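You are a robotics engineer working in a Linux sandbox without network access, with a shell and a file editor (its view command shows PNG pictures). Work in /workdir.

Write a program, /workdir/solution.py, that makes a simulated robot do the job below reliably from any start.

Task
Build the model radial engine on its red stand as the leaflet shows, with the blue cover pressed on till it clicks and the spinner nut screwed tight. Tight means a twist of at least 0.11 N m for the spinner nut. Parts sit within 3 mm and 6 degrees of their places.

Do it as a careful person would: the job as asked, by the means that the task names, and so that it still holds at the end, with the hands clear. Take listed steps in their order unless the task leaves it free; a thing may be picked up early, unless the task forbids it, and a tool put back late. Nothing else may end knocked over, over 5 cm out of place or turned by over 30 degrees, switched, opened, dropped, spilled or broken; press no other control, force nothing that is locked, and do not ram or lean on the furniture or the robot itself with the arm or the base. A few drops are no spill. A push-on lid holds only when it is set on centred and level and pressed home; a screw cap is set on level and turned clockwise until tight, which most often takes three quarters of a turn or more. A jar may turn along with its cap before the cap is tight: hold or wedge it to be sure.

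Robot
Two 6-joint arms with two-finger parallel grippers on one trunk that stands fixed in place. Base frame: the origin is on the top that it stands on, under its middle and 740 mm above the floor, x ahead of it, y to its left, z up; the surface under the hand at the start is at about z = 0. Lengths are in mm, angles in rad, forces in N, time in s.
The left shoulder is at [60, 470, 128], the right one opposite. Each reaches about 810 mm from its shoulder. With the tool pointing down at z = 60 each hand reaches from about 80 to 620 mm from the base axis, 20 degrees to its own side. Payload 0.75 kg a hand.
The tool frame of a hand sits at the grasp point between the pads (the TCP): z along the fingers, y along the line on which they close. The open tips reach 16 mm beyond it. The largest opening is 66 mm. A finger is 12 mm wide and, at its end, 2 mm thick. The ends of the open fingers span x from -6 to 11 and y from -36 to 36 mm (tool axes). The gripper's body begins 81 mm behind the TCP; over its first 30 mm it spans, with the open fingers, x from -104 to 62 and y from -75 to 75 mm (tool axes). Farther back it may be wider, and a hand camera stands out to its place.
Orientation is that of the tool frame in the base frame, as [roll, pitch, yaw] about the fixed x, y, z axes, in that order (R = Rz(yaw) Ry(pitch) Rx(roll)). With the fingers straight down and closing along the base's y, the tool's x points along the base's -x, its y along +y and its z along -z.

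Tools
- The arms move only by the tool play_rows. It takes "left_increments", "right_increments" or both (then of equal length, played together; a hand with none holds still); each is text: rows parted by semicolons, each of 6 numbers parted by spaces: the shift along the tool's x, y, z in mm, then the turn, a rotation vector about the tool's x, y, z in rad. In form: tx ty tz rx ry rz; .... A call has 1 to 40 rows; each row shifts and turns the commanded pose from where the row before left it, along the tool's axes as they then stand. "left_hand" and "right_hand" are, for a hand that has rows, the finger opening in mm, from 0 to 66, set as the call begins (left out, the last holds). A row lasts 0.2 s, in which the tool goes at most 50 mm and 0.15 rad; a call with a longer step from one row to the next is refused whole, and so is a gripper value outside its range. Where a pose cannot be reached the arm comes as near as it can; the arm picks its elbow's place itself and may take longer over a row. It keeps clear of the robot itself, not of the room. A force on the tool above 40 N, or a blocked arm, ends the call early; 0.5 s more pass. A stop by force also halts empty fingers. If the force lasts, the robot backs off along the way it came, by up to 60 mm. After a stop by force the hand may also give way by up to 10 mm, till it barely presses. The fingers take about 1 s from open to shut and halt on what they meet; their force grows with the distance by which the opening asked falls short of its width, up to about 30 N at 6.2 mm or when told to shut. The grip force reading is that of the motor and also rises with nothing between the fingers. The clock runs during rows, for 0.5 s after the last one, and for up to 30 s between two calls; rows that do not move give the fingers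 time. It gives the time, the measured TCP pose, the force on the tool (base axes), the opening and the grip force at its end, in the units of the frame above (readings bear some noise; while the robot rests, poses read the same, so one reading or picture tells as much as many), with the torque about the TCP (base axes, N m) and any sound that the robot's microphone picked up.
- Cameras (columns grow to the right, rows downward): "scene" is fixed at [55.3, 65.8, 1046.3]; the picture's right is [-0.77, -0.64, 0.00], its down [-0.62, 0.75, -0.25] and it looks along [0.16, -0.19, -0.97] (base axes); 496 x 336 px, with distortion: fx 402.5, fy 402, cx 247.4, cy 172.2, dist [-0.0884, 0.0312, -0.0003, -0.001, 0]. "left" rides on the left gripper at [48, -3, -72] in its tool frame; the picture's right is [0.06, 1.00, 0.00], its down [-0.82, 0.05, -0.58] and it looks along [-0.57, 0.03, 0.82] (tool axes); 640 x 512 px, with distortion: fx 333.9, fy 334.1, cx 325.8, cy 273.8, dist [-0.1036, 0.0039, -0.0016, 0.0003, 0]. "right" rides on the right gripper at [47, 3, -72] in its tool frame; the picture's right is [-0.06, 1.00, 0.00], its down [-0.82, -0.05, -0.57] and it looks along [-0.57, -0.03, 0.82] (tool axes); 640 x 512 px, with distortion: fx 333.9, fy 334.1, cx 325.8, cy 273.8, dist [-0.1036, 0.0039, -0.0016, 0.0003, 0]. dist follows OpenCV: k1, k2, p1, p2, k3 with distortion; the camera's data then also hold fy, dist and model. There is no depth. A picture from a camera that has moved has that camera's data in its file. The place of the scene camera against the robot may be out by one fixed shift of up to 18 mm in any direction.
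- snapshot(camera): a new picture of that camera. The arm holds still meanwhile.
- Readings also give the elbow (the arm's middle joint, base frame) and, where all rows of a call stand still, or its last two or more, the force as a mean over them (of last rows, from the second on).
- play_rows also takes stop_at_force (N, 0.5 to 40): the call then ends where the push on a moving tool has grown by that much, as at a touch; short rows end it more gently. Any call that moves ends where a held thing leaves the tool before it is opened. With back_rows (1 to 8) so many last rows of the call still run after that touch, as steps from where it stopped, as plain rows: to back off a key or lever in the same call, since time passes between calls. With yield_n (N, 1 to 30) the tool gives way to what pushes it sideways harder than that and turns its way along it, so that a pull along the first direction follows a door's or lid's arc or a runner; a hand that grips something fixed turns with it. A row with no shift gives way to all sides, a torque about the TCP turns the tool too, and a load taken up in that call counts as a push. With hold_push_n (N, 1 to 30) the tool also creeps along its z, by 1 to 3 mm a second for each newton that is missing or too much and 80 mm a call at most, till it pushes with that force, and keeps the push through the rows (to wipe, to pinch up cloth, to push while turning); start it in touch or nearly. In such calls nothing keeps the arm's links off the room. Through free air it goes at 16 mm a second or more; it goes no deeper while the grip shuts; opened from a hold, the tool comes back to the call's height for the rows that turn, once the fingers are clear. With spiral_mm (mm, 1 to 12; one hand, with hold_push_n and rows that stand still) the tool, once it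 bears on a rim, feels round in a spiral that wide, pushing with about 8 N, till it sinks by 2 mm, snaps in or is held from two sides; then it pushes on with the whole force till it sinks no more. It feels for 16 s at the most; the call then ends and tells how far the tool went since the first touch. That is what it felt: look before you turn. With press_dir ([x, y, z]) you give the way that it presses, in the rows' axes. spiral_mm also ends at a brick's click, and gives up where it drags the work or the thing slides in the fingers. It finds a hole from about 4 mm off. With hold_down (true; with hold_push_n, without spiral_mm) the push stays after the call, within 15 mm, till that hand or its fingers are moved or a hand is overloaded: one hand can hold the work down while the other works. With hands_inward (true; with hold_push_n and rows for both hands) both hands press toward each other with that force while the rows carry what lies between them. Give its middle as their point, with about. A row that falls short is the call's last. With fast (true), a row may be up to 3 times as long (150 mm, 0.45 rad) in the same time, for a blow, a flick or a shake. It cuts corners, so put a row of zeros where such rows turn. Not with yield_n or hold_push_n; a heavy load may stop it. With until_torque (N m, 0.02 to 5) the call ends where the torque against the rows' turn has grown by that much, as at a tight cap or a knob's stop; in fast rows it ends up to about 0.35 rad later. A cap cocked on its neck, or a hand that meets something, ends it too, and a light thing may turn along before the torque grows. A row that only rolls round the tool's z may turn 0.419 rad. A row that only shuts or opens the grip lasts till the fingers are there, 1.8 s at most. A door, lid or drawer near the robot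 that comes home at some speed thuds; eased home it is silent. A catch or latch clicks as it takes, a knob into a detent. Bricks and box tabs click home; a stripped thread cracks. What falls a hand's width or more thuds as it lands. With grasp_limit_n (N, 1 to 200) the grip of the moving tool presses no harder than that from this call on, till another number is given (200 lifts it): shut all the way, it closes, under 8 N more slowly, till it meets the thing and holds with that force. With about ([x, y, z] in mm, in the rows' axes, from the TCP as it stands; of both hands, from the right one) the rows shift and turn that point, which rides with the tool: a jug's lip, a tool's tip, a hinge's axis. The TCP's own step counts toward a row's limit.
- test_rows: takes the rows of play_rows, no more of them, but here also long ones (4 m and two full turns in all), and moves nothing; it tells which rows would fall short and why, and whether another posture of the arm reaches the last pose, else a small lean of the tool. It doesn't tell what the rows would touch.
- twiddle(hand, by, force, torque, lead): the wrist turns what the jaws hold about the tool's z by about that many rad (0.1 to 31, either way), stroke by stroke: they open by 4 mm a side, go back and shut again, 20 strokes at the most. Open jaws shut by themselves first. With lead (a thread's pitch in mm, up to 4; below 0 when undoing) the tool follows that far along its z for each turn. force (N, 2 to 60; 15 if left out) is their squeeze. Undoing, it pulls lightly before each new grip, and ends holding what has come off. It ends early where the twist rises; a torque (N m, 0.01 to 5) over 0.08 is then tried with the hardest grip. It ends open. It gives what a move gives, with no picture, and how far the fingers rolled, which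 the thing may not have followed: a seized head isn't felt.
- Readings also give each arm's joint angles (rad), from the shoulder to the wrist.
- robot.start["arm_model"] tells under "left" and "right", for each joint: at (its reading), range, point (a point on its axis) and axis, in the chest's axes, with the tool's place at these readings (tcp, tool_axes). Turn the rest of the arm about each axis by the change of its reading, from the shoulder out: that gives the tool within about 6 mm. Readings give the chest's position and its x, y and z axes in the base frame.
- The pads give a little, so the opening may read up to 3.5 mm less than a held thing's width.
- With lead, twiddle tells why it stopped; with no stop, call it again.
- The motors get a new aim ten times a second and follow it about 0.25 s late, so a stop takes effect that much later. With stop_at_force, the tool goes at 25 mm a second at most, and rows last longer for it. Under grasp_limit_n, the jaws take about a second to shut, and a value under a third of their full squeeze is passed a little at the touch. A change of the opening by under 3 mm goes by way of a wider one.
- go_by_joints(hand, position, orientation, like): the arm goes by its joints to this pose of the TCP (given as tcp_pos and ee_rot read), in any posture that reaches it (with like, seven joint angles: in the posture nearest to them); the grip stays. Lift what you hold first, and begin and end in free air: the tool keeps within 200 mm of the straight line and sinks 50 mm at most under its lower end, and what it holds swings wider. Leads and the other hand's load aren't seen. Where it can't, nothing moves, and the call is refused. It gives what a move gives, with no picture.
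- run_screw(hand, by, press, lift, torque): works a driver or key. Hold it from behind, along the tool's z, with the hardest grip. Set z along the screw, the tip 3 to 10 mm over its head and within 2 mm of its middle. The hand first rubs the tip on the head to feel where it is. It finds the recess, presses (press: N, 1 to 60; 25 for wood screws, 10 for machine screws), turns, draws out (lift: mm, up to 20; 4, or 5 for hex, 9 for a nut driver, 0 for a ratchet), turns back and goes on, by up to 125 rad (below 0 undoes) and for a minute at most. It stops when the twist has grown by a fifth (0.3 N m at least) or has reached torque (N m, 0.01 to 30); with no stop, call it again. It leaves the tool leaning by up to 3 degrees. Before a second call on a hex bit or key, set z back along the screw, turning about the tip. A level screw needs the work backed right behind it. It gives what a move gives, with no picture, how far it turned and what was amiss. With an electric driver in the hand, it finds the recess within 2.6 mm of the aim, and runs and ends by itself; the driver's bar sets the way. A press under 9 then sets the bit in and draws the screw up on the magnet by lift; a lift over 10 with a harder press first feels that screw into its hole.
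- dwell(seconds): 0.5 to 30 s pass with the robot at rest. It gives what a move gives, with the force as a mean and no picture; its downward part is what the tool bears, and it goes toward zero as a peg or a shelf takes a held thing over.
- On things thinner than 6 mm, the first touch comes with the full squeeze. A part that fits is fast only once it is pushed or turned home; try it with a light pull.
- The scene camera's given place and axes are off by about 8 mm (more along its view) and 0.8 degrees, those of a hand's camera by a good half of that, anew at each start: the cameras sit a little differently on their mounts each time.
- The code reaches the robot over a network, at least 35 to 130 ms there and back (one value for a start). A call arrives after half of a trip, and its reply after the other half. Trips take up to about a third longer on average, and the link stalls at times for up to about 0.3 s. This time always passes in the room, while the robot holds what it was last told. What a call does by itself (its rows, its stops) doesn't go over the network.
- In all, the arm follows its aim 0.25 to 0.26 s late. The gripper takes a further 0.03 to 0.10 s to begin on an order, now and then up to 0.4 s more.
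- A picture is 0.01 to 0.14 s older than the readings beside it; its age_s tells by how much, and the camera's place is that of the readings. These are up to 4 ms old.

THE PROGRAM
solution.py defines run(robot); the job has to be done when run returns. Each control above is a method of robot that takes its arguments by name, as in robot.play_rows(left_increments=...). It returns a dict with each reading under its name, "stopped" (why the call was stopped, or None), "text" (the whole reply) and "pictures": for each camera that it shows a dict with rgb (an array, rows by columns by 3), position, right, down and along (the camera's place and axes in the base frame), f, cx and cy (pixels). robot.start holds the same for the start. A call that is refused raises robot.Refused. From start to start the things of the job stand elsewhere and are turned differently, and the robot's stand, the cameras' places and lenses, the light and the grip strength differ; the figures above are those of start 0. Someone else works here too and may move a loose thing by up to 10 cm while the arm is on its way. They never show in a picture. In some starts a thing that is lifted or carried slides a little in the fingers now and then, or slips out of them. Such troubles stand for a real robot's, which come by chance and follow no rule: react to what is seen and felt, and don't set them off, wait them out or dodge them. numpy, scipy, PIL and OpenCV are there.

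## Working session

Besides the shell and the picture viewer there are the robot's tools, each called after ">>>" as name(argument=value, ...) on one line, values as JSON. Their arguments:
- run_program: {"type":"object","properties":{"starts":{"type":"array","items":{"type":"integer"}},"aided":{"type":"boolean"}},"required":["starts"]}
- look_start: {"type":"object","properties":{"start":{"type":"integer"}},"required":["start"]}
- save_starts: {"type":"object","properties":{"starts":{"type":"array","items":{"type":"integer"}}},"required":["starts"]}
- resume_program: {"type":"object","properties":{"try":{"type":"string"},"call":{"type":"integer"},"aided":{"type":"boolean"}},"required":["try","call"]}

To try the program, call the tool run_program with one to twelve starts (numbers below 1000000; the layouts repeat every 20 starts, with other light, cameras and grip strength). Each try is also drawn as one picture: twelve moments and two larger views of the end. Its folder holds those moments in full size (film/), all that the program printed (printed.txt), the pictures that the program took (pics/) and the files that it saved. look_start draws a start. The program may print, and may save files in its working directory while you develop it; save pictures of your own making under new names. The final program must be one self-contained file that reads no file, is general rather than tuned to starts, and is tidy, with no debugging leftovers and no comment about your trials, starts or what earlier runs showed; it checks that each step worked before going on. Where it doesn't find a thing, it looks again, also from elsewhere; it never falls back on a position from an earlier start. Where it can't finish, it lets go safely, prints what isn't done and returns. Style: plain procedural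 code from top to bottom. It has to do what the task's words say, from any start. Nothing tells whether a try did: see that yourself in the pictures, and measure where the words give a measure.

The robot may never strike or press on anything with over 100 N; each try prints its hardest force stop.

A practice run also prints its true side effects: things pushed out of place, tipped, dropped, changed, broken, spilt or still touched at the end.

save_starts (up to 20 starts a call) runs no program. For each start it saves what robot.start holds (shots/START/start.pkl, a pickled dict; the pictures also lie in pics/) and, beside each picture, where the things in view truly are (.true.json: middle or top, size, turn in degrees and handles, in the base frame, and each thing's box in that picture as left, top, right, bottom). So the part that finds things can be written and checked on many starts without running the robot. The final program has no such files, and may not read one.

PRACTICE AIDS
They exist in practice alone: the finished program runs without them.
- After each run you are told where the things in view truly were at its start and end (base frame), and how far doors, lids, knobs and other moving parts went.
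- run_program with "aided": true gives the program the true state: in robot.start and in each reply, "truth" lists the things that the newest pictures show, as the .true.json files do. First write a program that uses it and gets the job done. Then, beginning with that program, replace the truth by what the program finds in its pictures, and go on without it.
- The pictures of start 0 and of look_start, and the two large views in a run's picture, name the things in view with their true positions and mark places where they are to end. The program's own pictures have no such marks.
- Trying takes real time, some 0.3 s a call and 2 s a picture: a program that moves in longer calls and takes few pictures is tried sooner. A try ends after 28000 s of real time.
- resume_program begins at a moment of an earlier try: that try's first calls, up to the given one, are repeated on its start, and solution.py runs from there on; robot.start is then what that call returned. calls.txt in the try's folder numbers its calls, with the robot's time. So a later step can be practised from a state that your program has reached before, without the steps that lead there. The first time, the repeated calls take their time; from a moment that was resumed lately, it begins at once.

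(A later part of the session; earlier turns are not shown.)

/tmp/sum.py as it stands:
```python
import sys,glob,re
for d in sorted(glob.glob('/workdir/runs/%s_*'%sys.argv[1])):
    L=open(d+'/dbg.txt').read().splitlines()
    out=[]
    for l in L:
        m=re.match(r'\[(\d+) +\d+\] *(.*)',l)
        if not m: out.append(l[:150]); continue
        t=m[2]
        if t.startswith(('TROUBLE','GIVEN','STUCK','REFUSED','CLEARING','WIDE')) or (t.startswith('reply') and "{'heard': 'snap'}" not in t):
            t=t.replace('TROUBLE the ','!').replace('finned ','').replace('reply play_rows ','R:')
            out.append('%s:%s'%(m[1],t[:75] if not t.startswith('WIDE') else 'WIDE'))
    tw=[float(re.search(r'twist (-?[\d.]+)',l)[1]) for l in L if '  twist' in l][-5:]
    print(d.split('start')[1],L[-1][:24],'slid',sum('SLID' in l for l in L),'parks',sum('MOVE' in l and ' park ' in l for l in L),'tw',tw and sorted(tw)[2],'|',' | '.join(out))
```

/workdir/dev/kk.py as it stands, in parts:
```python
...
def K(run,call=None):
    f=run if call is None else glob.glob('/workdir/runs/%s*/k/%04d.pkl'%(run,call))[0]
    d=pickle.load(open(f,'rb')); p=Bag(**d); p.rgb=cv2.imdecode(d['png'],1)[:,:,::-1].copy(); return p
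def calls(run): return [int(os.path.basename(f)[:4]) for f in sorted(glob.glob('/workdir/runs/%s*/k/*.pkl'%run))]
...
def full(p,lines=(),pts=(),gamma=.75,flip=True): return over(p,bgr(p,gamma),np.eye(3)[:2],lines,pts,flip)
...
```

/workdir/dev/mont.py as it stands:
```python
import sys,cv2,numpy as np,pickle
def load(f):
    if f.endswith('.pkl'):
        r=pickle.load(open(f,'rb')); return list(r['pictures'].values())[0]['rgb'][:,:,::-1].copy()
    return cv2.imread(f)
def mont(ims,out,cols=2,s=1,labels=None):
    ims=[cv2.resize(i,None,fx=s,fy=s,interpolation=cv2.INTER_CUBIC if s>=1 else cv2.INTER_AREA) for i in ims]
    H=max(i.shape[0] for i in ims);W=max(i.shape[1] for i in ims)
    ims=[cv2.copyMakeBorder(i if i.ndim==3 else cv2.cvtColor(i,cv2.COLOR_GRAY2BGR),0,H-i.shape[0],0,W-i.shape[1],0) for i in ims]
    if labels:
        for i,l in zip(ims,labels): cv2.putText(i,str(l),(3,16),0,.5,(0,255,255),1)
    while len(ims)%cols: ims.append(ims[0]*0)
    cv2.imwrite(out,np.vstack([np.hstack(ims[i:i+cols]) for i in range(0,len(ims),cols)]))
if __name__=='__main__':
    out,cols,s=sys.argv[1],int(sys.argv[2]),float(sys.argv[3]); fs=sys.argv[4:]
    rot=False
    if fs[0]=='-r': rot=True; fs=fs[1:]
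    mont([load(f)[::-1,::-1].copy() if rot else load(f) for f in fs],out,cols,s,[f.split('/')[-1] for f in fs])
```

>>> run_program(starts=[140,141,142,143,144,145,146,147,148,149,150,151], aided=true)

```text
start 140: the program ran to its end; ended at 1159 s after 732 calls; force stops 0; side effects: none; picture: runs/030_start140/film.png
truly, at the start (base frame, mm): exhaust ring middle [401.0, -246.0, 23.0], turned -90.0 degrees; finned cylinder middle [384.0, 71.0, 25.0], turned 124.0 degrees; finned cylinder middle [424.0, 163.0, 25.0], turned -12.0 degrees; finned cylinder middle [346.0, 149.0, 25.0], turned 76.0 degrees; finned cylinder middle [173.0, 22.0, 14.0], turned -78.0 degrees; finned cylinder middle [456.0, 100.0, 25.0], turned 46.0 degrees; finned cylinder middle [299.0, 50.0, 25.0], turned -177.0 degrees; finned cylinder middle [166.0, -124.0, 12.0], turned -90.0 degrees; ignition ring middle [289.0, -282.0, 23.0], turned -90.0 degrees; gear housing middle [194.0, -344.0, 15.0], turned 57.0 degrees; wooden propeller middle [185.0, 220.0, 12.0], turned -87.0 degrees; hub spacer middle [223.0, -178.0, 22.0], turned -90.0 degrees; blue cover middle [293.0, -186.0, 28.0], turned -90.0 degrees; spinner nut middle [223.0, -234.0, 30.0], turned -90.0 degrees; crankcase middle [373.0, -50.0, 73.0], turned -90.0 degrees; engine project board middle [335.0, -50.0, 13.0], turned -90.0 degrees
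truly, at the end (base frame, mm): exhaust ring middle [374.0, -50.0, 38.0], turned 86.0 degrees; finned cylinder middle [362.0, 3.0, 59.0], turned 103.0 degrees; finned cylinder middle [362.0, -102.0, 59.0], turned -103.0 degrees; finned cylinder middle [407.0, -8.0, 59.0], turned 51.0 degrees; finned cylinder middle [407.0, -92.0, 59.0], turned -52.0 degrees; finned cylinder middle [326.0, -26.0, 59.0], turned 154.0 degrees; finned cylinder middle [427.0, -50.0, 59.0], turned 0.0 degrees; finned cylinder middle [325.0, -73.0, 59.0], turned -155.0 degrees; ignition ring middle [374.0, -50.0, 78.0], turned -107.0 degrees; gear housing middle [374.0, -49.0, 96.0], turned -121.0 degrees; wooden propeller middle [374.0, -50.0, 113.0], turned 89.0 degrees; hub spacer middle [373.0, -50.0, 123.0], turned -31.0 degrees; blue cover middle [374.0, -50.0, 77.0], turned 160.0 degrees; spinner nut middle [374.0, -50.0, 139.0], turned 25.0 degrees; red tape gun middle [369.0, -606.0, 29.0], turned 10.0 degrees; address label middle [360.0, -790.0, 75.0], turned -90.0 degrees
Trying again: the finned cylinder is not where it was
The engine is built.

start 141: the program ran to its end; ended at 1006 s after 660 calls; force stops 0; side effects: none; picture: runs/030_start141/film.png
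truly, at the start (base frame, mm): exhaust ring middle [401.0, -146.0, 23.0], turned -90.0 degrees; finned cylinder middle [154.0, 258.0, 14.0], turned -74.0 degrees; finned cylinder middle [372.0, 245.0, 26.0], turned 99.0 degrees; finned cylinder middle [172.0, 193.0, 18.0], turned -162.0 degrees; finned cylinder middle [240.0, 368.0, 14.0], turned -131.0 degrees; finned cylinder middle [462.0, 203.0, 25.0], turned -70.0 degrees; finned cylinder middle [372.0, 177.0, 25.0], turned 165.0 degrees; finned cylinder middle [472.0, 352.0, 14.0], turned -40.0 degrees; ignition ring middle [289.0, -182.0, 23.0], turned -90.0 degrees; gear housing middle [170.0, 45.0, 9.0], turned 40.0 degrees; wooden propeller middle [159.0, -127.0, 6.0], turned -87.0 degrees; hub spacer middle [223.0, -78.0, 22.0], turned -90.0 degrees; blue cover middle [293.0, -86.0, 28.0], turned -90.0 degrees; spinner nut middle [223.0, -134.0, 30.0], turned -90.0 degrees; crankcase middle [373.0, 50.0, 73.0], turned -90.0 degrees; engine project board middle [335.0, 50.0, 13.0], turned -90.0 degrees
truly, at the end (base frame, mm): exhaust ring middle [372.0, 50.0, 38.0], turned 88.0 degrees; finned cylinder middle [406.0, 91.0, 59.0], turned 51.0 degrees; finned cylinder middle [324.0, 74.0, 59.0], turned 154.0 degrees; finned cylinder middle [405.0, 8.0, 59.0], turned -52.0 degrees; finned cylinder middle [426.0, 49.0, 59.0], turned -1.0 degrees; finned cylinder middle [360.0, -2.0, 59.0], turned -103.0 degrees; finned cylinder middle [361.0, 102.0, 59.0], turned 102.0 degrees; finned cylinder middle [324.0, 27.0, 59.0], turned -155.0 degrees; ignition ring middle [372.0, 50.0, 78.0], turned 7.0 degrees; gear housing middle [372.0, 50.0, 96.0], turned 77.0 degrees; wooden propeller middle [372.0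, 50.0, 113.0], turned -91.0 degrees; hub spacer middle [373.0, 50.0, 123.0], turned -99.0 degrees; blue cover middle [372.0, 50.0, 77.0], turned -68.0 degrees; spinner nut middle [372.0, 50.0, 139.0], turned 155.0 degrees; red tape gun middle [369.0, -506.0, 29.0], turned 10.0 degrees; address label middle [360.0, -690.0, 75.0], turned -90.0 degrees
The engine is built.

start 142: the program ran to its end; ended at 964 s after 622 calls; force stops 0; side effects: none; picture: runs/030_start142/film.png
truly, at the start (base frame, mm): exhaust ring middle [401.0, -146.0, 23.0], turned -90.0 degrees; finned cylinder middle [185.0, 297.0, 21.0], turned -148.0 degrees; finned cylinder middle [361.0, 196.0, 25.0], turned -97.0 degrees; finned cylinder middle [156.0, 56.0, 14.0], turned 105.0 degrees; finned cylinder middle [153.0, 148.0, 14.0], turned -90.0 degrees; finned cylinder middle [498.0, 351.0, 14.0], turned -63.0 degrees; finned cylinder middle [255.0, 376.0, 14.0], turned -26.0 degrees; finned cylinder middle [396.0, 317.0, 25.0], turned -88.0 degrees; ignition ring middle [289.0, -182.0, 23.0], turned -90.0 degrees; gear housing middle [167.0, -45.0, 9.0], turned 172.0 degrees; wooden propeller middle [231.0, 98.0, 24.0], turned -90.0 degrees; hub spacer middle [223.0, -78.0, 22.0], turned -90.0 degrees; blue cover middle [192.0, -260.0, 16.0], turned -96.0 degrees; spinner nut middle [223.0, -134.0, 30.0], turned -90.0 degrees; crankcase middle [373.0, 50.0, 73.0], turned -90.0 degrees; engine project board middle [335.0, 50.0, 13.0], turned -90.0 degrees
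truly, at the end (base frame, mm): exhaust ring middle [373.0, 50.0, 38.0], turned 90.0 degrees; finned cylinder middle [325.0, 73.0, 59.0], turned 154.0 degrees; finned cylinder middle [361.0, -2.0, 59.0], turned -103.0 degrees; finned cylinder middle [407.0, 8.0, 59.0], turned -51.0 degrees; finned cylinder middle [361.0, 102.0, 59.0], turned 103.0 degrees; finned cylinder middle [325.0, 26.0, 59.0], turned -154.0 degrees; finned cylinder middle [406.0, 92.0, 59.0], turned 52.0 degrees; finned cylinder middle [427.0, 50.0, 59.0], turned 0.0 degrees; ignition ring middle [374.0, 50.0, 78.0], turned 68.0 degrees; gear housing middle [373.0, 50.0, 96.0], turned -109.0 degrees; wooden propeller middle [373.0, 50.0, 113.0], turned -90.0 degrees; hub spacer middle [373.0, 50.0, 123.0], turned -79.0 degrees; blue cover middle [373.0, 50.0, 77.0], turned 83.0 degrees; spinner nut middle [373.0, 50.0, 139.0], turned -105.0 degrees; red tape gun middle [369.0, -506.0, 29.0], turned 10.0 degrees; address label middle [360.0, -690.0, 75.0], turned -90.0 degrees
truly, parts that move: brown carton left top flap turns from 90 (shut) to 0 (open) degrees: 0 at the start, 0 to 0 on the way, 0 at the end
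The engine is built.

start 143: the program ran to its end; ended at 1078 s after 666 calls; force stops 0; side effects: none; picture: runs/030_start143/film.png
truly, at the start (base frame, mm): exhaust ring middle [401.0, -196.0, 23.0], turned -90.0 degrees; finned cylinder middle [435.0, 140.0, 25.0], turned -15.0 degrees; finned cylinder middle [458.0, 333.0, 14.0], turned -87.0 degrees; finned cylinder middle [378.0, 246.0, 26.0], turned -134.0 degrees; finned cylinder middle [509.0, 267.0, 14.0], turned 12.0 degrees; finned cylinder middle [177.0, -31.0, 14.0], turned -100.0 degrees; finned cylinder middle [308.0, 168.0, 27.0], turned -35.0 degrees; finned cylinder middle [259.0, 310.0, 14.0], turned -123.0 degrees; ignition ring middle [289.0, -232.0, 23.0], turned -90.0 degrees; gear housing middle [161.0, -203.0, 9.0], turned 51.0 degrees; wooden propeller middle [188.0, 165.0, 13.0], turned -91.0 degrees; hub spacer middle [223.0, -128.0, 22.0], turned -90.0 degrees; blue cover middle [293.0, -136.0, 28.0], turned -90.0 degrees; spinner nut middle [223.0, -184.0, 30.0], turned -90.0 degrees; crankcase middle [373.0, 0.0, 73.0], turned -90.0 degrees; engine project board middle [335.0, 0.0, 13.0], turned -90.0 degrees
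truly, at the end (base frame, mm): exhaust ring middle [372.0, 0.0, 38.0], turned 30.0 degrees; finned cylinder middle [361.0, 53.0, 59.0], turned 102.0 degrees; finned cylinder middle [406.0, 42.0, 59.0], turned 51.0 degrees; finned cylinder middle [324.0, 24.0, 59.0], turned 154.0 degrees; finned cylinder middle [324.0, -23.0, 59.0], turned -155.0 degrees; finned cylinder middle [360.0, -52.0, 59.0], turned -103.0 degrees; finned cylinder middle [405.0, -42.0, 59.0], turned -52.0 degrees; finned cylinder middle [426.0, 0.0, 59.0], turned -1.0 degrees; ignition ring middle [372.0, 1.0, 78.0], turned -158.0 degrees; gear housing middle [372.0, 1.0, 96.0], turned 165.0 degrees; wooden propeller middle [372.0, 1.0, 113.0], turned 90.0 degrees; hub spacer middle [372.0, 1.0, 123.0], turned 28.0 degrees; blue cover middle [372.0, 0.0, 77.0], turned -91.0 degrees; spinner nut middle [372.0, 0.0, 139.0], turned 13.0 degrees; red tape gun middle [369.0, -556.0, 29.0], turned 10.0 degrees; address label middle [360.0, -740.0, 75.0], turned -90.0 degrees
The engine is built.

start 144: the program ran to its end; ended at 1356 s after 841 calls; force stops 0; side effects: none; picture: runs/030_start144/film.png
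truly, at the start (base frame, mm): exhaust ring middle [351.0, -246.0, 23.0], turned -90.0 degrees; finned cylinder middle [415.0, 181.0, 25.0], turned -115.0 degrees; finned cylinder middle [385.0, 276.0, 14.0], turned 87.0 degrees; finned cylinder middle [320.0, 180.0, 25.0], turned -84.0 degrees; finned cylinder middle [171.0, -107.0, 25.0], turned 158.0 degrees; finned cylinder middle [292.0, 113.0, 25.0], turned 165.0 degrees; finned cylinder middle [321.0, 274.0, 14.0], turned -160.0 degrees; finned cylinder middle [476.0, 211.0, 14.0], turned -93.0 degrees; ignition ring middle [239.0, -282.0, 23.0], turned -90.0 degrees; gear housing middle [99.0, -112.0, 9.0], turned 99.0 degrees; wooden propeller middle [135.0, 74.0, 12.0], turned -90.0 degrees; hub spacer middle [173.0, -178.0, 22.0], turned -90.0 degrees; blue cover middle [243.0, -186.0, 28.0], turned -90.0 degrees; spinner nut middle [173.0, -234.0, 30.0], turned -90.0 degrees; crankcase middle [323.0, -50.0, 73.0], turned -90.0 degrees; engine project board middle [285.0, -50.0, 13.0], turned -90.0 degrees
truly, at the end (base frame, mm): exhaust ring middle [323.0, -47.0, 38.0], turned -76.0 degrees; finned cylinder middle [310.0, 4.0, 59.0], turned 104.0 degrees; finned cylinder middle [355.0, -5.0, 59.0], turned 53.0 degrees; finned cylinder middle [376.0, -46.0, 59.0], turned 2.0 degrees; finned cylinder middle [274.0, -26.0, 59.0], turned 156.0 degrees; finned cylinder middle [313.0, -100.0, 59.0], turned -101.0 degrees; finned cylinder middle [275.0, -72.0, 59.0], turned -153.0 degrees; ignition ring middle [322.0, -48.0, 78.0], turned 48.0 degrees; gear housing middle [323.0, -47.0, 96.0], turned -139.0 degrees; wooden propeller middle [323.0, -48.0, 113.0], turned 92.0 degrees; hub spacer middle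 [323.0, -48.0, 123.0], turned 159.0 degrees; blue cover middle [323.0, -47.0, 77.0], turned 10.0 degrees; spinner nut middle [323.0, -47.0, 139.0], turned -80.0 degrees; red tape gun middle [319.0, -606.0, 29.0], turned 10.0 degrees; address label middle [310.0, -790.0, 75.0], turned -90.0 degrees; crankcase middle [323.0, -47.0, 73.0], turned -88.0 degrees
Trying again: the exhaust ring slipped out of the fingers
Trying again: the finned cylinder is not where it was
Trying again: the finned cylinder has slid too far in the fingers
Trying again: the finned cylinder has slid too far in the fingers
Trying again: the wooden propeller slipped out of the fingers
The engine is built.

start 145: the program ran to its end; ended at 1171 s after 796 calls; force stops 0; side effects: none; picture: runs/030_start145/film.png
truly, at the start (base frame, mm): exhaust ring middle [351.0, -196.0, 23.0], turned -90.0 degrees; finned cylinder middle [462.0, 261.0, 14.0], turned 161.0 degrees; finned cylinder middle [126.0, 264.0, 14.0], turned -105.0 degrees; finned cylinder middle [359.0, 328.0, 14.0], turned 97.0 degrees; finned cylinder middle [220.0, 313.0, 12.0], turned 177.0 degrees; finned cylinder middle [358.0, 189.0, 25.0], turned 45.0 degrees; finned cylinder middle [119.0, 154.0, 14.0], turned 116.0 degrees; finned cylinder middle [280.0, 183.0, 25.0], turned 77.0 degrees; ignition ring middle [239.0, -232.0, 23.0], turned -90.0 degrees; gear housing middle [116.0, -300.0, 9.0], turned 66.0 degrees; wooden propeller middle [181.0, 48.0, 24.0], turned -90.0 degrees; hub spacer middle [173.0, -128.0, 22.0], turned -90.0 degrees; blue cover middle [108.0, -155.0, 10.0], turned 98.0 degrees; spinner nut middle [173.0, -184.0, 30.0], turned -90.0 degrees; crankcase middle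 [323.0, 0.0, 73.0], turned -90.0 degrees; engine project board middle [285.0, 0.0, 13.0], turned -90.0 degrees
truly, at the end (base frame, mm): exhaust ring middle [324.0, 0.0, 38.0], turned 28.0 degrees; finned cylinder middle [312.0, 53.0, 59.0], turned 103.0 degrees; finned cylinder middle [312.0, -52.0, 59.0], turned -103.0 degrees; finned cylinder middle [357.0, 42.0, 59.0], turned 51.0 degrees; finned cylinder middle [275.0, -23.0, 59.0], turned -155.0 degrees; finned cylinder middle [377.0, 0.0, 59.0], turned 0.0 degrees; finned cylinder middle [275.0, 24.0, 59.0], turned 154.0 degrees; finned cylinder middle [357.0, -41.0, 59.0], turned -52.0 degrees; ignition ring middle [324.0, 1.0, 78.0], turned -155.0 degrees; gear housing middle [324.0, 1.0, 96.0], turned -179.0 degrees; wooden propeller middle [324.0, 0.0, 113.0], turned 90.0 degrees; hub spacer middle [324.0, 1.0, 123.0], turned -6.0 degrees; blue cover middle [324.0, 0.0, 77.0], turned 46.0 degrees; spinner nut middle [324.0, 0.0, 139.0], turned -85.0 degrees; red tape gun middle [319.0, -556.0, 29.0], turned 10.0 degrees; address label middle [310.0, -740.0, 75.0], turned -90.0 degrees
Trying again: the fingers do not get round the nut
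The engine is built.

start 146: the program ran to its end; ended at 1008 s after 625 calls; force stops 0; side effects: none; picture: runs/030_start146/film.png
truly, at the start (base frame, mm): exhaust ring middle [401.0, -146.0, 23.0], turned -90.0 degrees; finned cylinder middle [161.0, 230.0, 14.0], turned -11.0 degrees; finned cylinder middle [427.0, 184.0, 25.0], turned 167.0 degrees; finned cylinder middle [317.0, 209.0, 25.0], turned 73.0 degrees; finned cylinder middle [217.0, 353.0, 18.0], turned 119.0 degrees; finned cylinder middle [467.0, 375.0, 14.0], turned 162.0 degrees; finned cylinder middle [172.0, 142.0, 14.0], turned -102.0 degrees; finned cylinder middle [348.0, 367.0, 14.0], turned 28.0 degrees; ignition ring middle [289.0, -182.0, 23.0], turned -90.0 degrees; gear housing middle [175.0, -48.0, 9.0], turned 135.0 degrees; wooden propeller middle [231.0, 98.0, 24.0], turned -90.0 degrees; hub spacer middle [223.0, -78.0, 22.0], turned -90.0 degrees; blue cover middle [309.0, -264.0, 10.0], turned 53.0 degrees; spinner nut middle [223.0, -134.0, 30.0], turned -90.0 degrees; crankcase middle [373.0, 50.0, 73.0], turned -90.0 degrees; engine project board middle [335.0, 50.0, 13.0], turned -90.0 degrees
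truly, at the end (base frame, mm): exhaust ring middle [372.0, 50.0, 38.0], turned 86.0 degrees; finned cylinder middle [426.0, 49.0, 59.0], turned -1.0 degrees; finned cylinder middle [361.0, 102.0, 59.0], turned 102.0 degrees; finned cylinder middle [360.0, -2.0, 59.0], turned -104.0 degrees; finned cylinder middle [405.0, 8.0, 59.0], turned -52.0 degrees; finned cylinder middle [324.0, 74.0, 59.0], turned 153.0 degrees; finned cylinder middle [323.0, 28.0, 59.0], turned -155.0 degrees; finned cylinder middle [406.0, 91.0, 59.0], turned 50.0 degrees; ignition ring middle [372.0, 50.0, 78.0], turned -102.0 degrees; gear housing middle [372.0, 50.0, 96.0], turned -135.0 degrees; wooden propeller middle [372.0, 50.0, 113.0], turned -91.0 degrees; hub spacer middle [372.0, 50.0, 123.0], turned 173.0 degrees; blue cover middle [372.0, 50.0, 77.0], turned -127.0 degrees; spinner nut middle [372.0, 50.0, 139.0], turned -72.0 degrees; red tape gun middle [369.0, -506.0, 29.0], turned 10.0 degrees; address label middle [360.0, -690.0, 75.0], turned -90.0 degrees
Trying again: the hub spacer is not on its seat
The engine is built.

start 147: the program ran to its end; ended at 1119 s after 705 calls; force stops 0; side effects: none; picture: runs/030_start147/film.png
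truly, at the start (base frame, mm): exhaust ring middle [401.0, -146.0, 23.0], turned -90.0 degrees; finned cylinder middle [369.0, 342.0, 21.0], turned 110.0 degrees; finned cylinder middle [314.0, 208.0, 26.0], turned -37.0 degrees; finned cylinder middle [188.0, 346.0, 14.0], turned 40.0 degrees; finned cylinder middle [381.0, 150.0, 25.0], turned -4.0 degrees; finned cylinder middle [159.0, 169.0, 14.0], turned 17.0 degrees; finned cylinder middle [518.0, 321.0, 14.0], turned -178.0 degrees; finned cylinder middle [457.0, 189.0, 25.0], turned -90.0 degrees; ignition ring middle [289.0, -182.0, 23.0], turned -90.0 degrees; gear housing middle [159.0, 81.0, 9.0], turned 51.0 degrees; wooden propeller middle [231.0, 98.0, 24.0], turned -90.0 degrees; hub spacer middle [223.0, -78.0, 22.0], turned -90.0 degrees; blue cover middle [360.0, -269.0, 10.0], turned -130.0 degrees; spinner nut middle [223.0, -134.0, 30.0], turned -90.0 degrees; crankcase middle [373.0, 50.0, 73.0], turned -90.0 degrees; engine project board middle [335.0, 50.0, 13.0], turned -90.0 degrees
truly, at the end (base frame, mm): exhaust ring middle [373.0, 50.0, 38.0], turned 88.0 degrees; finned cylinder middle [406.0, 8.0, 59.0], turned -52.0 degrees; finned cylinder middle [407.0, 91.0, 59.0], turned 51.0 degrees; finned cylinder middle [325.0, 73.0, 59.0], turned 154.0 degrees; finned cylinder middle [325.0, 27.0, 59.0], turned -155.0 degrees; finned cylinder middle [426.0, 49.0, 59.0], turned 0.0 degrees; finned cylinder middle [361.0, -2.0, 59.0], turned -103.0 degrees; finned cylinder middle [362.0, 102.0, 59.0], turned 103.0 degrees; ignition ring middle [373.0, 50.0, 78.0], turned -100.0 degrees; gear housing middle [373.0, 50.0, 96.0], turned -142.0 degrees; wooden propeller middle [373.0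, 50.0, 113.0], turned -90.0 degrees; hub spacer middle [373.0, 50.0, 123.0], turned -95.0 degrees; blue cover middle [373.0, 50.0, 77.0], turned -90.0 degrees; spinner nut middle [373.0, 50.0, 139.0], turned -129.0 degrees; red tape gun middle [369.0, -506.0, 29.0], turned 10.0 degrees; address label middle [360.0, -690.0, 75.0], turned -90.0 degrees
Trying again: the finned cylinder is not where it was
The engine is built.

start 148: the program ran to its end; ended at 957 s after 603 calls; force stops 0; side effects: none; picture: runs/030_start148/film.png
truly, at the start (base frame, mm): exhaust ring middle [351.0, -146.0, 23.0], turned -90.0 degrees; finned cylinder middle [240.0, 208.0, 26.0], turned -73.0 degrees; finned cylinder middle [301.0, 172.0, 25.0], turned -140.0 degrees; finned cylinder middle [191.0, 286.0, 25.0], turned 120.0 degrees; finned cylinder middle [103.0, 121.0, 14.0], turned -78.0 degrees; finned cylinder middle [329.0, 291.0, 25.0], turned 167.0 degrees; finned cylinder middle [202.0, 367.0, 14.0], turned -26.0 degrees; finned cylinder middle [122.0, 275.0, 14.0], turned -107.0 degrees; ignition ring middle [239.0, -182.0, 23.0], turned -90.0 degrees; gear housing middle [144.0, -269.0, 9.0], turned -133.0 degrees; wooden propeller middle [181.0, 98.0, 24.0], turned -90.0 degrees; hub spacer middle [173.0, -78.0, 22.0], turned -90.0 degrees; blue cover middle [243.0, -86.0, 28.0], turned -90.0 degrees; spinner nut middle [173.0, -134.0, 30.0], turned -90.0 degrees; crankcase middle [323.0, 50.0, 73.0], turned -90.0 degrees; engine project board middle [285.0, 50.0, 13.0], turned -90.0 degrees
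truly, at the end (base frame, mm): exhaust ring middle [323.0, 50.0, 38.0], turned 91.0 degrees; finned cylinder middle [311.0, -2.0, 59.0], turned -103.0 degrees; finned cylinder middle [356.0, 8.0, 59.0], turned -51.0 degrees; finned cylinder middle [275.0, 73.0, 59.0], turned 154.0 degrees; finned cylinder middle [356.0, 92.0, 59.0], turned 51.0 degrees; finned cylinder middle [311.0, 102.0, 59.0], turned 103.0 degrees; finned cylinder middle [377.0, 50.0, 59.0], turned 0.0 degrees; finned cylinder middle [275.0, 26.0, 59.0], turned -154.0 degrees; ignition ring middle [323.0, 50.0, 78.0], turned -77.0 degrees; gear housing middle [323.0, 50.0, 96.0], turned 73.0 degrees; wooden propeller middle [323.0, 50.0, 113.0], turned 89.0 degrees; hub spacer middle [324.0, 50.0, 123.0], turned 18.0 degrees; blue cover middle [323.0, 50.0, 77.0], turned -73.0 degrees; spinner nut middle [323.0, 50.0, 139.0], turned 114.0 degrees; red tape gun middle [319.0, -506.0, 29.0], turned 10.0 degrees; address label middle [310.0, -690.0, 75.0], turned -90.0 degrees
The engine is built.

start 149: the program ran to its end; ended at 1024 s after 652 calls; force stops 0; side effects: none; picture: runs/030_start149/film.png
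truly, at the start (base frame, mm): exhaust ring middle [401.0, -146.0, 23.0], turned -90.0 degrees; finned cylinder middle [242.0, 364.0, 14.0], turned -106.0 degrees; finned cylinder middle [381.0, 370.0, 14.0], turned -60.0 degrees; finned cylinder middle [262.0, 116.0, 25.0], turned 84.0 degrees; finned cylinder middle [219.0, 248.0, 25.0], turned -80.0 degrees; finned cylinder middle [428.0, 164.0, 25.0], turned 88.0 degrees; finned cylinder middle [181.0, 358.0, 14.0], turned -109.0 degrees; finned cylinder middle [152.0, 239.0, 14.0], turned -88.0 degrees; ignition ring middle [289.0, -182.0, 23.0], turned -90.0 degrees; gear housing middle [259.0, -258.0, 9.0], turned -158.0 degrees; wooden propeller middle [136.0, 65.0, 6.0], turned -71.0 degrees; hub spacer middle [223.0, -78.0, 22.0], turned -90.0 degrees; blue cover middle [142.0, -168.0, 10.0], turned -167.0 degrees; spinner nut middle [223.0, -134.0, 30.0], turned -90.0 degrees; crankcase middle [373.0, 50.0, 73.0], turned -90.0 degrees; engine project board middle [335.0, 50.0, 13.0], turned -90.0 degrees
truly, at the end (base frame, mm): exhaust ring middle [373.0, 50.0, 38.0], turned 88.0 degrees; finned cylinder middle [427.0, 50.0, 59.0], turned -1.0 degrees; finned cylinder middle [361.0, -2.0, 59.0], turned -103.0 degrees; finned cylinder middle [406.0, 8.0, 59.0], turned -52.0 degrees; finned cylinder middle [325.0, 74.0, 59.0], turned 154.0 degrees; finned cylinder middle [362.0, 103.0, 59.0], turned 102.0 degrees; finned cylinder middle [325.0, 28.0, 59.0], turned -155.0 degrees; finned cylinder middle [407.0, 92.0, 59.0], turned 51.0 degrees; ignition ring middle [373.0, 51.0, 78.0], turned -89.0 degrees; gear housing middle [373.0, 51.0, 96.0], turned 50.0 degrees; wooden propeller middle [373.0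, 50.0, 113.0], turned 89.0 degrees; hub spacer middle [373.0, 50.0, 123.0], turned -14.0 degrees; blue cover middle [373.0, 50.0, 77.0], turned 39.0 degrees; spinner nut middle [373.0, 50.0, 139.0], turned -62.0 degrees; red tape gun middle [369.0, -506.0, 29.0], turned 10.0 degrees; address label middle [360.0, -690.0, 75.0], turned -90.0 degrees
Trying again: the finned cylinder slipped out of the fingers
Trying again: the finned cylinder is not where it was
The engine is built.

start 150: the program ran to its end; ended at 1034 s after 631 calls; force stops 0; side effects: none; picture: runs/030_start150/film.png
truly, at the start (base frame, mm): exhaust ring middle [401.0, -146.0, 23.0], turned -90.0 degrees; finned cylinder middle [422.0, 354.0, 18.0], turned 57.0 degrees; finned cylinder middle [345.0, 370.0, 14.0], turned 55.0 degrees; finned cylinder middle [144.0, 207.0, 14.0], turned -77.0 degrees; finned cylinder middle [224.0, 381.0, 14.0], turned -58.0 degrees; finned cylinder middle [473.0, 272.0, 25.0], turned -81.0 degrees; finned cylinder middle [174.0, 286.0, 14.0], turned -89.0 degrees; finned cylinder middle [291.0, 194.0, 25.0], turned -166.0 degrees; ignition ring middle [289.0, -182.0, 23.0], turned -90.0 degrees; gear housing middle [402.0, -252.0, 9.0], turned 52.0 degrees; wooden propeller middle [231.0, 98.0, 24.0], turned -90.0 degrees; hub spacer middle [223.0, -78.0, 22.0], turned -90.0 degrees; blue cover middle [129.0, -135.0, 10.0], turned 77.0 degrees; spinner nut middle [223.0, -134.0, 30.0], turned -90.0 degrees; crankcase middle [373.0, 50.0, 73.0], turned -90.0 degrees; engine project board middle [335.0, 50.0, 13.0], turned -90.0 degrees
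truly, at the end (base frame, mm): exhaust ring middle [373.0, 50.0, 38.0], turned 90.0 degrees; finned cylinder middle [426.0, 49.0, 59.0], turned -1.0 degrees; finned cylinder middle [360.0, -2.0, 59.0], turned -104.0 degrees; finned cylinder middle [407.0, 91.0, 59.0], turned 51.0 degrees; finned cylinder middle [362.0, 102.0, 59.0], turned 102.0 degrees; finned cylinder middle [406.0, 8.0, 59.0], turned -52.0 degrees; finned cylinder middle [324.0, 27.0, 59.0], turned -155.0 degrees; finned cylinder middle [325.0, 73.0, 59.0], turned 154.0 degrees; ignition ring middle [373.0, 50.0, 78.0], turned 33.0 degrees; gear housing middle [373.0, 50.0, 96.0], turned 179.0 degrees; wooden propeller middle [373.0, 50.0, 113.0], turned -91.0 degrees; hub spacer middle [373.0, 50.0, 123.0], turned -178.0 degrees; blue cover middle [373.0, 50.0, 77.0], turned 162.0 degrees; spinner nut middle [373.0, 50.0, 139.0], turned -71.0 degrees; red tape gun middle [369.0, -506.0, 29.0], turned 10.0 degrees; address label middle [360.0, -690.0, 75.0], turned -90.0 degrees
truly, parts that move: brown carton left top flap turns from 90 (shut) to 0 (open) degrees: 0 at the start, 0 to 0 on the way, 0 at the end
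The engine is built.

start 151: the program ran to its end; ended at 1056 s after 690 calls; force stops 0; side effects: none; picture: runs/030_start151/film.png
truly, at the start (base frame, mm): exhaust ring middle [401.0, -146.0, 23.0], turned -90.0 degrees; finned cylinder middle [424.0, 354.0, 18.0], turned 124.0 degrees; finned cylinder middle [196.0, 361.0, 14.0], turned -153.0 degrees; finned cylinder middle [278.0, 363.0, 14.0], turned 25.0 degrees; finned cylinder middle [463.0, 178.0, 25.0], turned 100.0 degrees; finned cylinder middle [516.0, 305.0, 14.0], turned -152.0 degrees; finned cylinder middle [269.0, 191.0, 25.0], turned 53.0 degrees; finned cylinder middle [248.0, 111.0, 25.0], turned 115.0 degrees; ignition ring middle [289.0, -182.0, 23.0], turned -90.0 degrees; gear housing middle [255.0, -250.0, 9.0], turned -87.0 degrees; wooden propeller middle [140.0, 76.0, 6.0], turned -76.0 degrees; hub spacer middle [223.0, -78.0, 22.0], turned -90.0 degrees; blue cover middle [248.0, 4.0, 21.0], turned 171.0 degrees; spinner nut middle [223.0, -134.0, 30.0], turned -90.0 degrees; crankcase middle [373.0, 50.0, 73.0], turned -90.0 degrees; engine project board middle [335.0, 50.0, 13.0], turned -90.0 degrees
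truly, at the end (base frame, mm): exhaust ring middle [373.0, 50.0, 38.0], turned 88.0 degrees; finned cylinder middle [406.0, 8.0, 59.0], turned -52.0 degrees; finned cylinder middle [361.0, -2.0, 59.0], turned -103.0 degrees; finned cylinder middle [362.0, 102.0, 59.0], turned 103.0 degrees; finned cylinder middle [407.0, 92.0, 59.0], turned 51.0 degrees; finned cylinder middle [325.0, 27.0, 59.0], turned -154.0 degrees; finned cylinder middle [427.0, 50.0, 59.0], turned 0.0 degrees; finned cylinder middle [325.0, 73.0, 59.0], turned 154.0 degrees; ignition ring middle [373.0, 50.0, 78.0], turned -168.0 degrees; gear housing middle [373.0, 50.0, 96.0], turned 33.0 degrees; wooden propeller middle [373.0, 50.0, 113.0], turned -90.0 degrees; hub spacer middle [373.0, 50.0, 123.0], turned -65.0 degrees; blue cover middle [373.0, 50.0, 77.0], turned 24.0 degrees; spinner nut middle [373.0, 50.0, 139.0], turned -173.0 degrees; red tape gun middle [369.0, -506.0, 29.0], turned 10.0 degrees; address label middle [360.0, -690.0, 75.0], turned -90.0 degrees
The engine is built.
```

```bash
cd /workdir; cp -r src dev/src_ctx10; python3 /tmp/sum.py 030
```

```text
140 [732 1159] END cpu 101 slid 4 parks 3 tw 0.15 | 59:WIDE | 63:WIDE | 69:WIDE | 203:!cylinder is not where it was 
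141 [660 1006] END cpu 95 slid 1 parks 0 tw 0.15 | 63:WIDE | 68:WIDE
142 [622  964] END cpu 94 slid 7 parks 0 tw 0.17 | 71:WIDE | 190:STUCK [ 0.11 -0.75  4.21] | 194:STUCK [ 0.25 -0.49  3.33] | 269:STUCK [-0.18  0.33  4.34]
143 [666 1078] END cpu 98 slid 3 parks 2 tw 0.15 | 66:WIDE | 73:WIDE
144 [841 1356] END cpu 123 slid 7 parks 2 tw 0.15 | 57:R:stopped in row 8 (right hand): the held thing left the tool; the commande | 57:!exhaust ring slipped out of the fingers  | 83:WIDE | 99:!cylinder is not where it was  | 161:!cylinder has slid too far in the fingers  | 199:WIDE | 199:!cylinder has slid too far in the fingers  | 494:WIDE | 595:R:stopped in row 38 (left hand): the held thing left the tool; the commande | 595:!wooden propeller slipped out of the fingers 
145 [796 1171] END cpu 98 slid 1 parks 1 tw 0.15 | 66:WIDE | 72:WIDE | 102:STUCK [ 0.38 -0.21  4.05] | 604:!fingers do not get round the nut 
146 [625 1008] END cpu 97 slid 2 parks 0 tw 0.17 | 63:WIDE | 71:WIDE | 439:!hub spacer is not on its seat 
147 [705 1119] END cpu 106 slid 1 parks 3 tw 0.18 | 75:!cylinder is not where it was 
148 [603  957] END cpu 90 slid 0 parks 0 tw 0.17 | 61:WIDE | 65:WIDE | 71:WIDE
149 [652 1024] END cpu 95 slid 3 parks 0 tw 0.16 | 69:WIDE | 175:!cylinder slipped out of the fingers  | 184:!cylinder is not where it was 
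150 [631 1034] END cpu 94 slid 4 parks 0 tw 0.13 | 62:WIDE | 68:WIDE
151 [690 1056] END cpu 96 slid 2 parks 2 tw 0.16 | 
```

View /workdir/runs/030_start144/film.png

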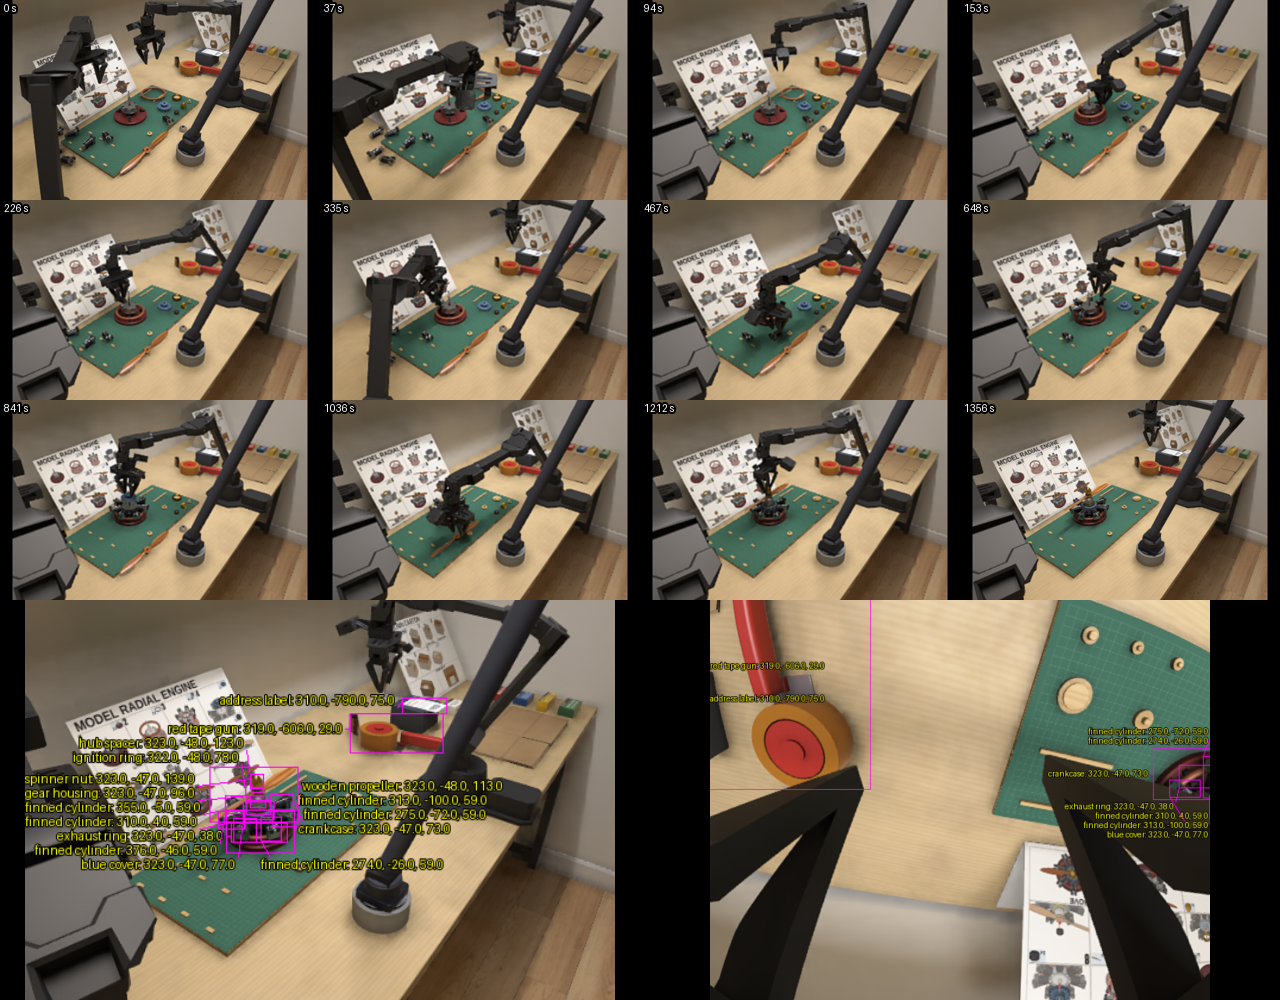

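```bash
cd /workdir; grep -E "MOVE|ON |TROUBLE|STATE|engine" runs/030_start144/dbg.txt | sed -e 's/grid.*//' | awk '/engine/{e=$0; split($0,a,"("); split(a[2],b," "); if (sqrt((b[1]-x)^2+(b[2]-y)^2)>0.9){print substr(e,1,80); x=b[1]; y=b[2]}; next} {print substr($0,1,150)}' | head -90; cat > /tmp/g.py <<'E'
from kk import *
r='030_start144'
for c in calls(r)[-3:]:
    p=K(r,c); print(c,[(t['centre'],t['yaw']) for t in p.truth if 'cyl' in t['name']])
E
./py /tmp/g.py
```

```text
[45   76] STATE exhaust 0 cpu 13
[45   76] MOVE right exhaust ring (28.2 -195.9 18.0 | -0.0 -0.0 -2.1) seat 0.2 grip (3.1 -58.2 14.8 | 10.0 -0.0 -0.0)
[57  111] TROUBLE the exhaust ring slipped out of the fingers 
[67  123] MOVE right exhaust ring (45.7 -167.2 15.1 | -0.0 0.0 -1.4) seat 1.0 grip (-3.1 -58.2 14.8 | 10.0 0.0 180.0)
[96  169]    ON exhaust ring (-0.0 0.2 -0.7 | 0.0 0.1 2.8) 0.68 0.78 [0.61] T:-0 -1 +1 z38 y-78 t0 E0 0 0
[96  169] STATE cylinder 0 cpu 23
[96  169] MOVE right finned cylinder (-152.5 -57.4 23.0 | -0.0 0.0 158.1) seat 0.1 grip (-3.4 0.0 10.5 | 0.0 8.0 0.0)
[99  178] TROUBLE the finned cylinder is not where it was 
[108  193] MOVE right finned cylinder (-130.7 3.6 23.0 | 0.0 0.0 140.5) seat 0.1 grip (-3.4 0.0 10.5 | 0.0 8.0 0.0)
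[143  249]    engine (0.8 0.6 1.0 | 0.2 -0.2 0.0) 0.45 254 
[143  249]    ON finned cylinder (-0.4 -0.1 -1.1 | 0.2 3.9 -0.1) 0.62 0.92 [0.6  0.59] T:+1 -0 -1 z59 y0 t2 E0 0 0
[143  249] STATE cylinder 1 cpu 36
[143  249] MOVE left finned cylinder (-2.7 230.3 23.0 | -0.0 -0.0 -83.6) seat 0.1 grip (-3.4 0.0 10.5 | 0.0 8.0 0.0)
[161  284]    engine (0.1 -0.2 0.4 | -0.0 -0.0 0.5) 0.42 164 
[161  284] TROUBLE the finned cylinder has slid too far in the fingers 
[173  310] MOVE left finned cylinder (-108.8 208.3 23.7 | -0.0 -0.9 150.3) seat 0.1 grip (-3.4 0.0 10.5 | 0.0 8.0 0.0)
[199  351]    engine (0.0 2.9 0.3 | 0.0 0.0 1.6) 0.45 188 
[199  351] TROUBLE the finned cylinder has slid too far in the fingers 
[210  368] MOVE left finned cylinder (-110.4 119.3 23.4 | 0.0 0.3 60.1) seat 0.1 grip (-3.4 0.0 10.5 | 0.0 8.0 0.0)
[242  410]    ON finned cylinder (-0.3 -0.5 -0.9 | 0.3 3.3 -0.2) 0.65 0.94 [0.63 0.62] T:-0 -0 -1 z59 y53 t2 E0 3 2
[242  410] STATE cylinder 6 cpu 49
[242  410] MOVE left finned cylinder (93.0 231.3 23.0 | -0.0 -0.0 -114.9) park (-110.0 90.0 23.0 | 0.0 0.0 90.0) 1.6 grip (-3.4 0.0 10.5 | 0.0 8.0 0.0
[265  454] MOVE right finned cylinder (-109.3 90.5 23.3 | -0.2 -0.4 89.5) seat 0.1 grip (-3.4 0.0 10.5 | 0.0 8.0 0.0)
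[294  503]    ON finned cylinder (-0.3 -0.3 -0.8 | -1.4 3.6 -0.3) 0.62 0.94 [0.6  0.61] T:-1 -0 -1 z59 y-50 t2 E0 3 2
[294  503] STATE cylinder 2 cpu 59
[294  503] MOVE left finned cylinder (62.6 327.1 12.0 | 0.0 -0.0 87.0) seat 0.9 grip (-2.0 -1.7 9.6 | 9.5 16.2 2.9)
[322  550]    ON finned cylinder (-0.1 -0.1 -0.7 | -1.2 2.2 -0.0) 0.60 0.90 [0.57 0.57] T:-1 -0 -1 z59 y105 t2 E0 3 2
[322  550] STATE cylinder 5 cpu 64
[322  550] MOVE left finned cylinder (-1.8 325.2 12.0 | -0.0 0.0 -160.5) park (-110.0 90.0 23.0 | 0.0 0.0 90.0) 1.6 grip (-3.4 0.0 10.5 | 0.0 8.0 0.0)
[343  596] MOVE right finned cylinder (-109.1 89.9 23.5 | -0.2 -0.3 89.6) seat 0.1 grip (-3.4 0.0 10.5 | 0.0 8.0 0.0)
[372  649]    ON finned cylinder (-0.3 -0.1 0.5 | -0.0 3.5 -0.5) 0.59 0.90 [0.56 0.49] T:-0 -1 -1 z59 y-101 t2 E0 3 2
[372  649] STATE cylinder 3 cpu 73
[372  649] MOVE left finned cylinder (-31.1 163.6 23.0 | 0.0 -0.0 164.7) seat 0.6 grip (-3.4 0.0 10.5 | 0.0 8.0 0.0)
[408  702]    ON finned cylinder (0.1 0.3 0.9 | 0.2 2.6 0.1) 0.66 0.93 [0.64 0.63] T:-0 +0 -1 z59 y156 t2 E0 3 2
[408  702] STATE cylinder 4 cpu 77
[408  702] MOVE left finned cylinder (154.0 262.2 12.0 | 0.0 -0.0 -92.6) seat 1.8 grip (-6.5 -2.0 11.2 | 9.9 -8.1 -1.4)
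[466  784]    ON finned cylinder (-0.3 -0.0 0.4 | -0.7 2.7 0.1) 0.69 0.90 [0.66 0.56] T:-1 -0 -1 z59 y-153 t2 E0 2 2
[466  784] STATE cover 0 cpu 84
[466  784] MOVE right blue cover (-80.1 -136.2 17.5 | -0.0 -0.0 6.9) seat 1.2 grip (3.1 0.0 25.5 | 0.0 -0.0 0.0)
[506  854]    engine (0.5 4.0 0.3 | 0.1 0.1 1.9) 0.45 178 
[506  854]    ON blue cover (1.0 -0.3 0.8 | -0.0 0.2 0.6) 0.60 0.90 [0.57 0.12 0.19] T:-0 -1 -1 z77 y10 t0 E0 2 2
[506  854] STATE ignition 0 cpu 91
[506  854] MOVE right ignition ring (-83.9 -232.3 17.2 | -0.0 -0.0 -1.1) seat 1.2 grip (5.8 0.0 17.7 | 0.0 10.0 0.0)
[522  882]    engine (-0.3 2.5 1.6 | -0.2 0.1 1.8) 0.57 802 
[537  902]    ON ignition ring (-0.3 0.3 -1.7 | 0.6 -0.1 1.9) 0.76 0.66 [0.62 0.63] T:-0 -1 -1 z78 y48 t0 E0 2 2
[537  902] STATE housing 0 cpu 96
[537  902] MOVE right gear housing (-224.5 -62.2 0.0 | -0.0 0.0 -0.1) seat 1.3 grip (5.8 0.0 17.6 | 0.0 10.0 0.0)
[550  928]    engine (0.6 2.7 1.5 | -0.0 -0.3 1.8) 0.59 713 
[581  964]    ON gear housing (0.2 0.0 -1.1 | -0.5 -1.1 -1.0) 0.69 0.75 [0.6  0.26 0.32] T:-0 +0 -0 z96 y-139 t0 E0 2 2
[581  964] STATE propeller 0 cpu 102
[581  964] MOVE left wooden propeller (-185.1 124.5 6.9 | 0.3 -32.5 89.8) seat 2.0 grip (5.8 0.0 24.1 | 0.0 10.0 0.0)
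[595 1005] TROUBLE the wooden propeller slipped out of the fingers 
[600 1014]    ON wooden propeller (-0.1 0.1 -2.8 | -2.6 -2.6 0.6) 0.17 0.06 [0.04 0.06] T:-117 +93 -93 z17 y88 t180 E0 2 2
[609 1026] MOVE right wooden propeller (-117.2 95.7 11.0 | 0.0 -0.0 87.8) seat 0.5 grip (3.1 0.0 21.0 | 0.0 -0.0 0.0)
[640 1072]    ON wooden propeller (-0.5 -0.2 0.4 | 0.0 -0.5 0.4) 0.55 0.84 [0.51 0.37] T:-0 +0 -2 z113 y92 t179 E0 3 2
[640 1072] STATE spacer 0 cpu 111
[640 1072] MOVE right hub spacer (-150.3 -128.0 18.2 | 0.0 0.0 -7.4) seat 0.9 grip (3.1 0.0 17.4 | 0.0 -0.0 0.0)
[667 1115]    ON hub spacer (-0.2 0.1 -0.1 | -0.6 -1.1 0.2) 0.61 0.81 [0.55 0.4 ] T:+0 -0 -1 z123 y159 t0 E0 2 2
[667 1115] STATE nut 0 cpu 116
[667 1115] MOVE right spinner nut (-150.1 -184.2 17.8 | 0.0 0.0 7.3) seat 0.0 grip (3.1 0.0 17.5 | 0.0 -0.0 0.0)
[696 1157]    ON spinner nut (0.0 -0.1 -0.6 | -1.3 -2.2 -1.6) 0.71 0.91 [0.67] T:-1 -0 -1 z145 y-80 t0 E0 2 2
[696 1157] STATE tighten cpu 120
[761 1266] STATE wrench cpu 121
[836 1348] STATE straighten cpu 123
787 [([357.0, -88.0, 59.0], -50.0), ([310.0, 4.0, 59.0], 104.0), ([355.0, -5.0, 59.0], 53.0), ([376.0, -46.0, 59.0], 2.0), ([274.0, -26.0, 59.0], 156.0), ([313.0, -100.0, 59.0], -101.0), ([275.0, -72.0, 59.0], -153.0)]
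816 [([357.0, -88.0, 59.0], -50.0), ([310.0, 4.0, 59.0], 104.0), ([355.0, -5.0, 59.0], 53.0), ([376.0, -46.0, 59.0], 2.0), ([274.0, -26.0, 59.0], 156.0), ([313.0, -100.0, 59.0], -101.0), ([275.0, -72.0, 59.0], -153.0)]
839 [([357.0, -88.0, 59.0], -50.0), ([310.0, 4.0, 59.0], 104.0), ([355.0, -5.0, 59.0], 53.0), ([376.0, -46.0, 59.0], 2.0), ([274.0, -26.0, 59.0], 156.0), ([313.0, -100.0, 59.0], -101.0), ([275.0, -72.0, 59.0], -153.0)]
```

```bash
cd /workdir; cat > /tmp/g.py <<'E'
from kk import *
r='030_start144'
print([c for c in calls(r) if 580<c<645], calls(r)[-1])
cs=[c for c in calls(r) if 580<c<645]
ims=[full(K(r,c)) for c in (cs[0],cs[1],[c for c in cs if c>609][0],[c for c in cs if c>609][1],839)]
r='030_start143'
ims.append(full(K(r,calls(r)[-1])))
mont(ims,'/workdir/v/a.png',3,.85)
E
./py /tmp/g.py
```

```text
[581, 585, 594, 600, 603, 606, 609, 612, 622, 625, 633, 640, 643] 839
```

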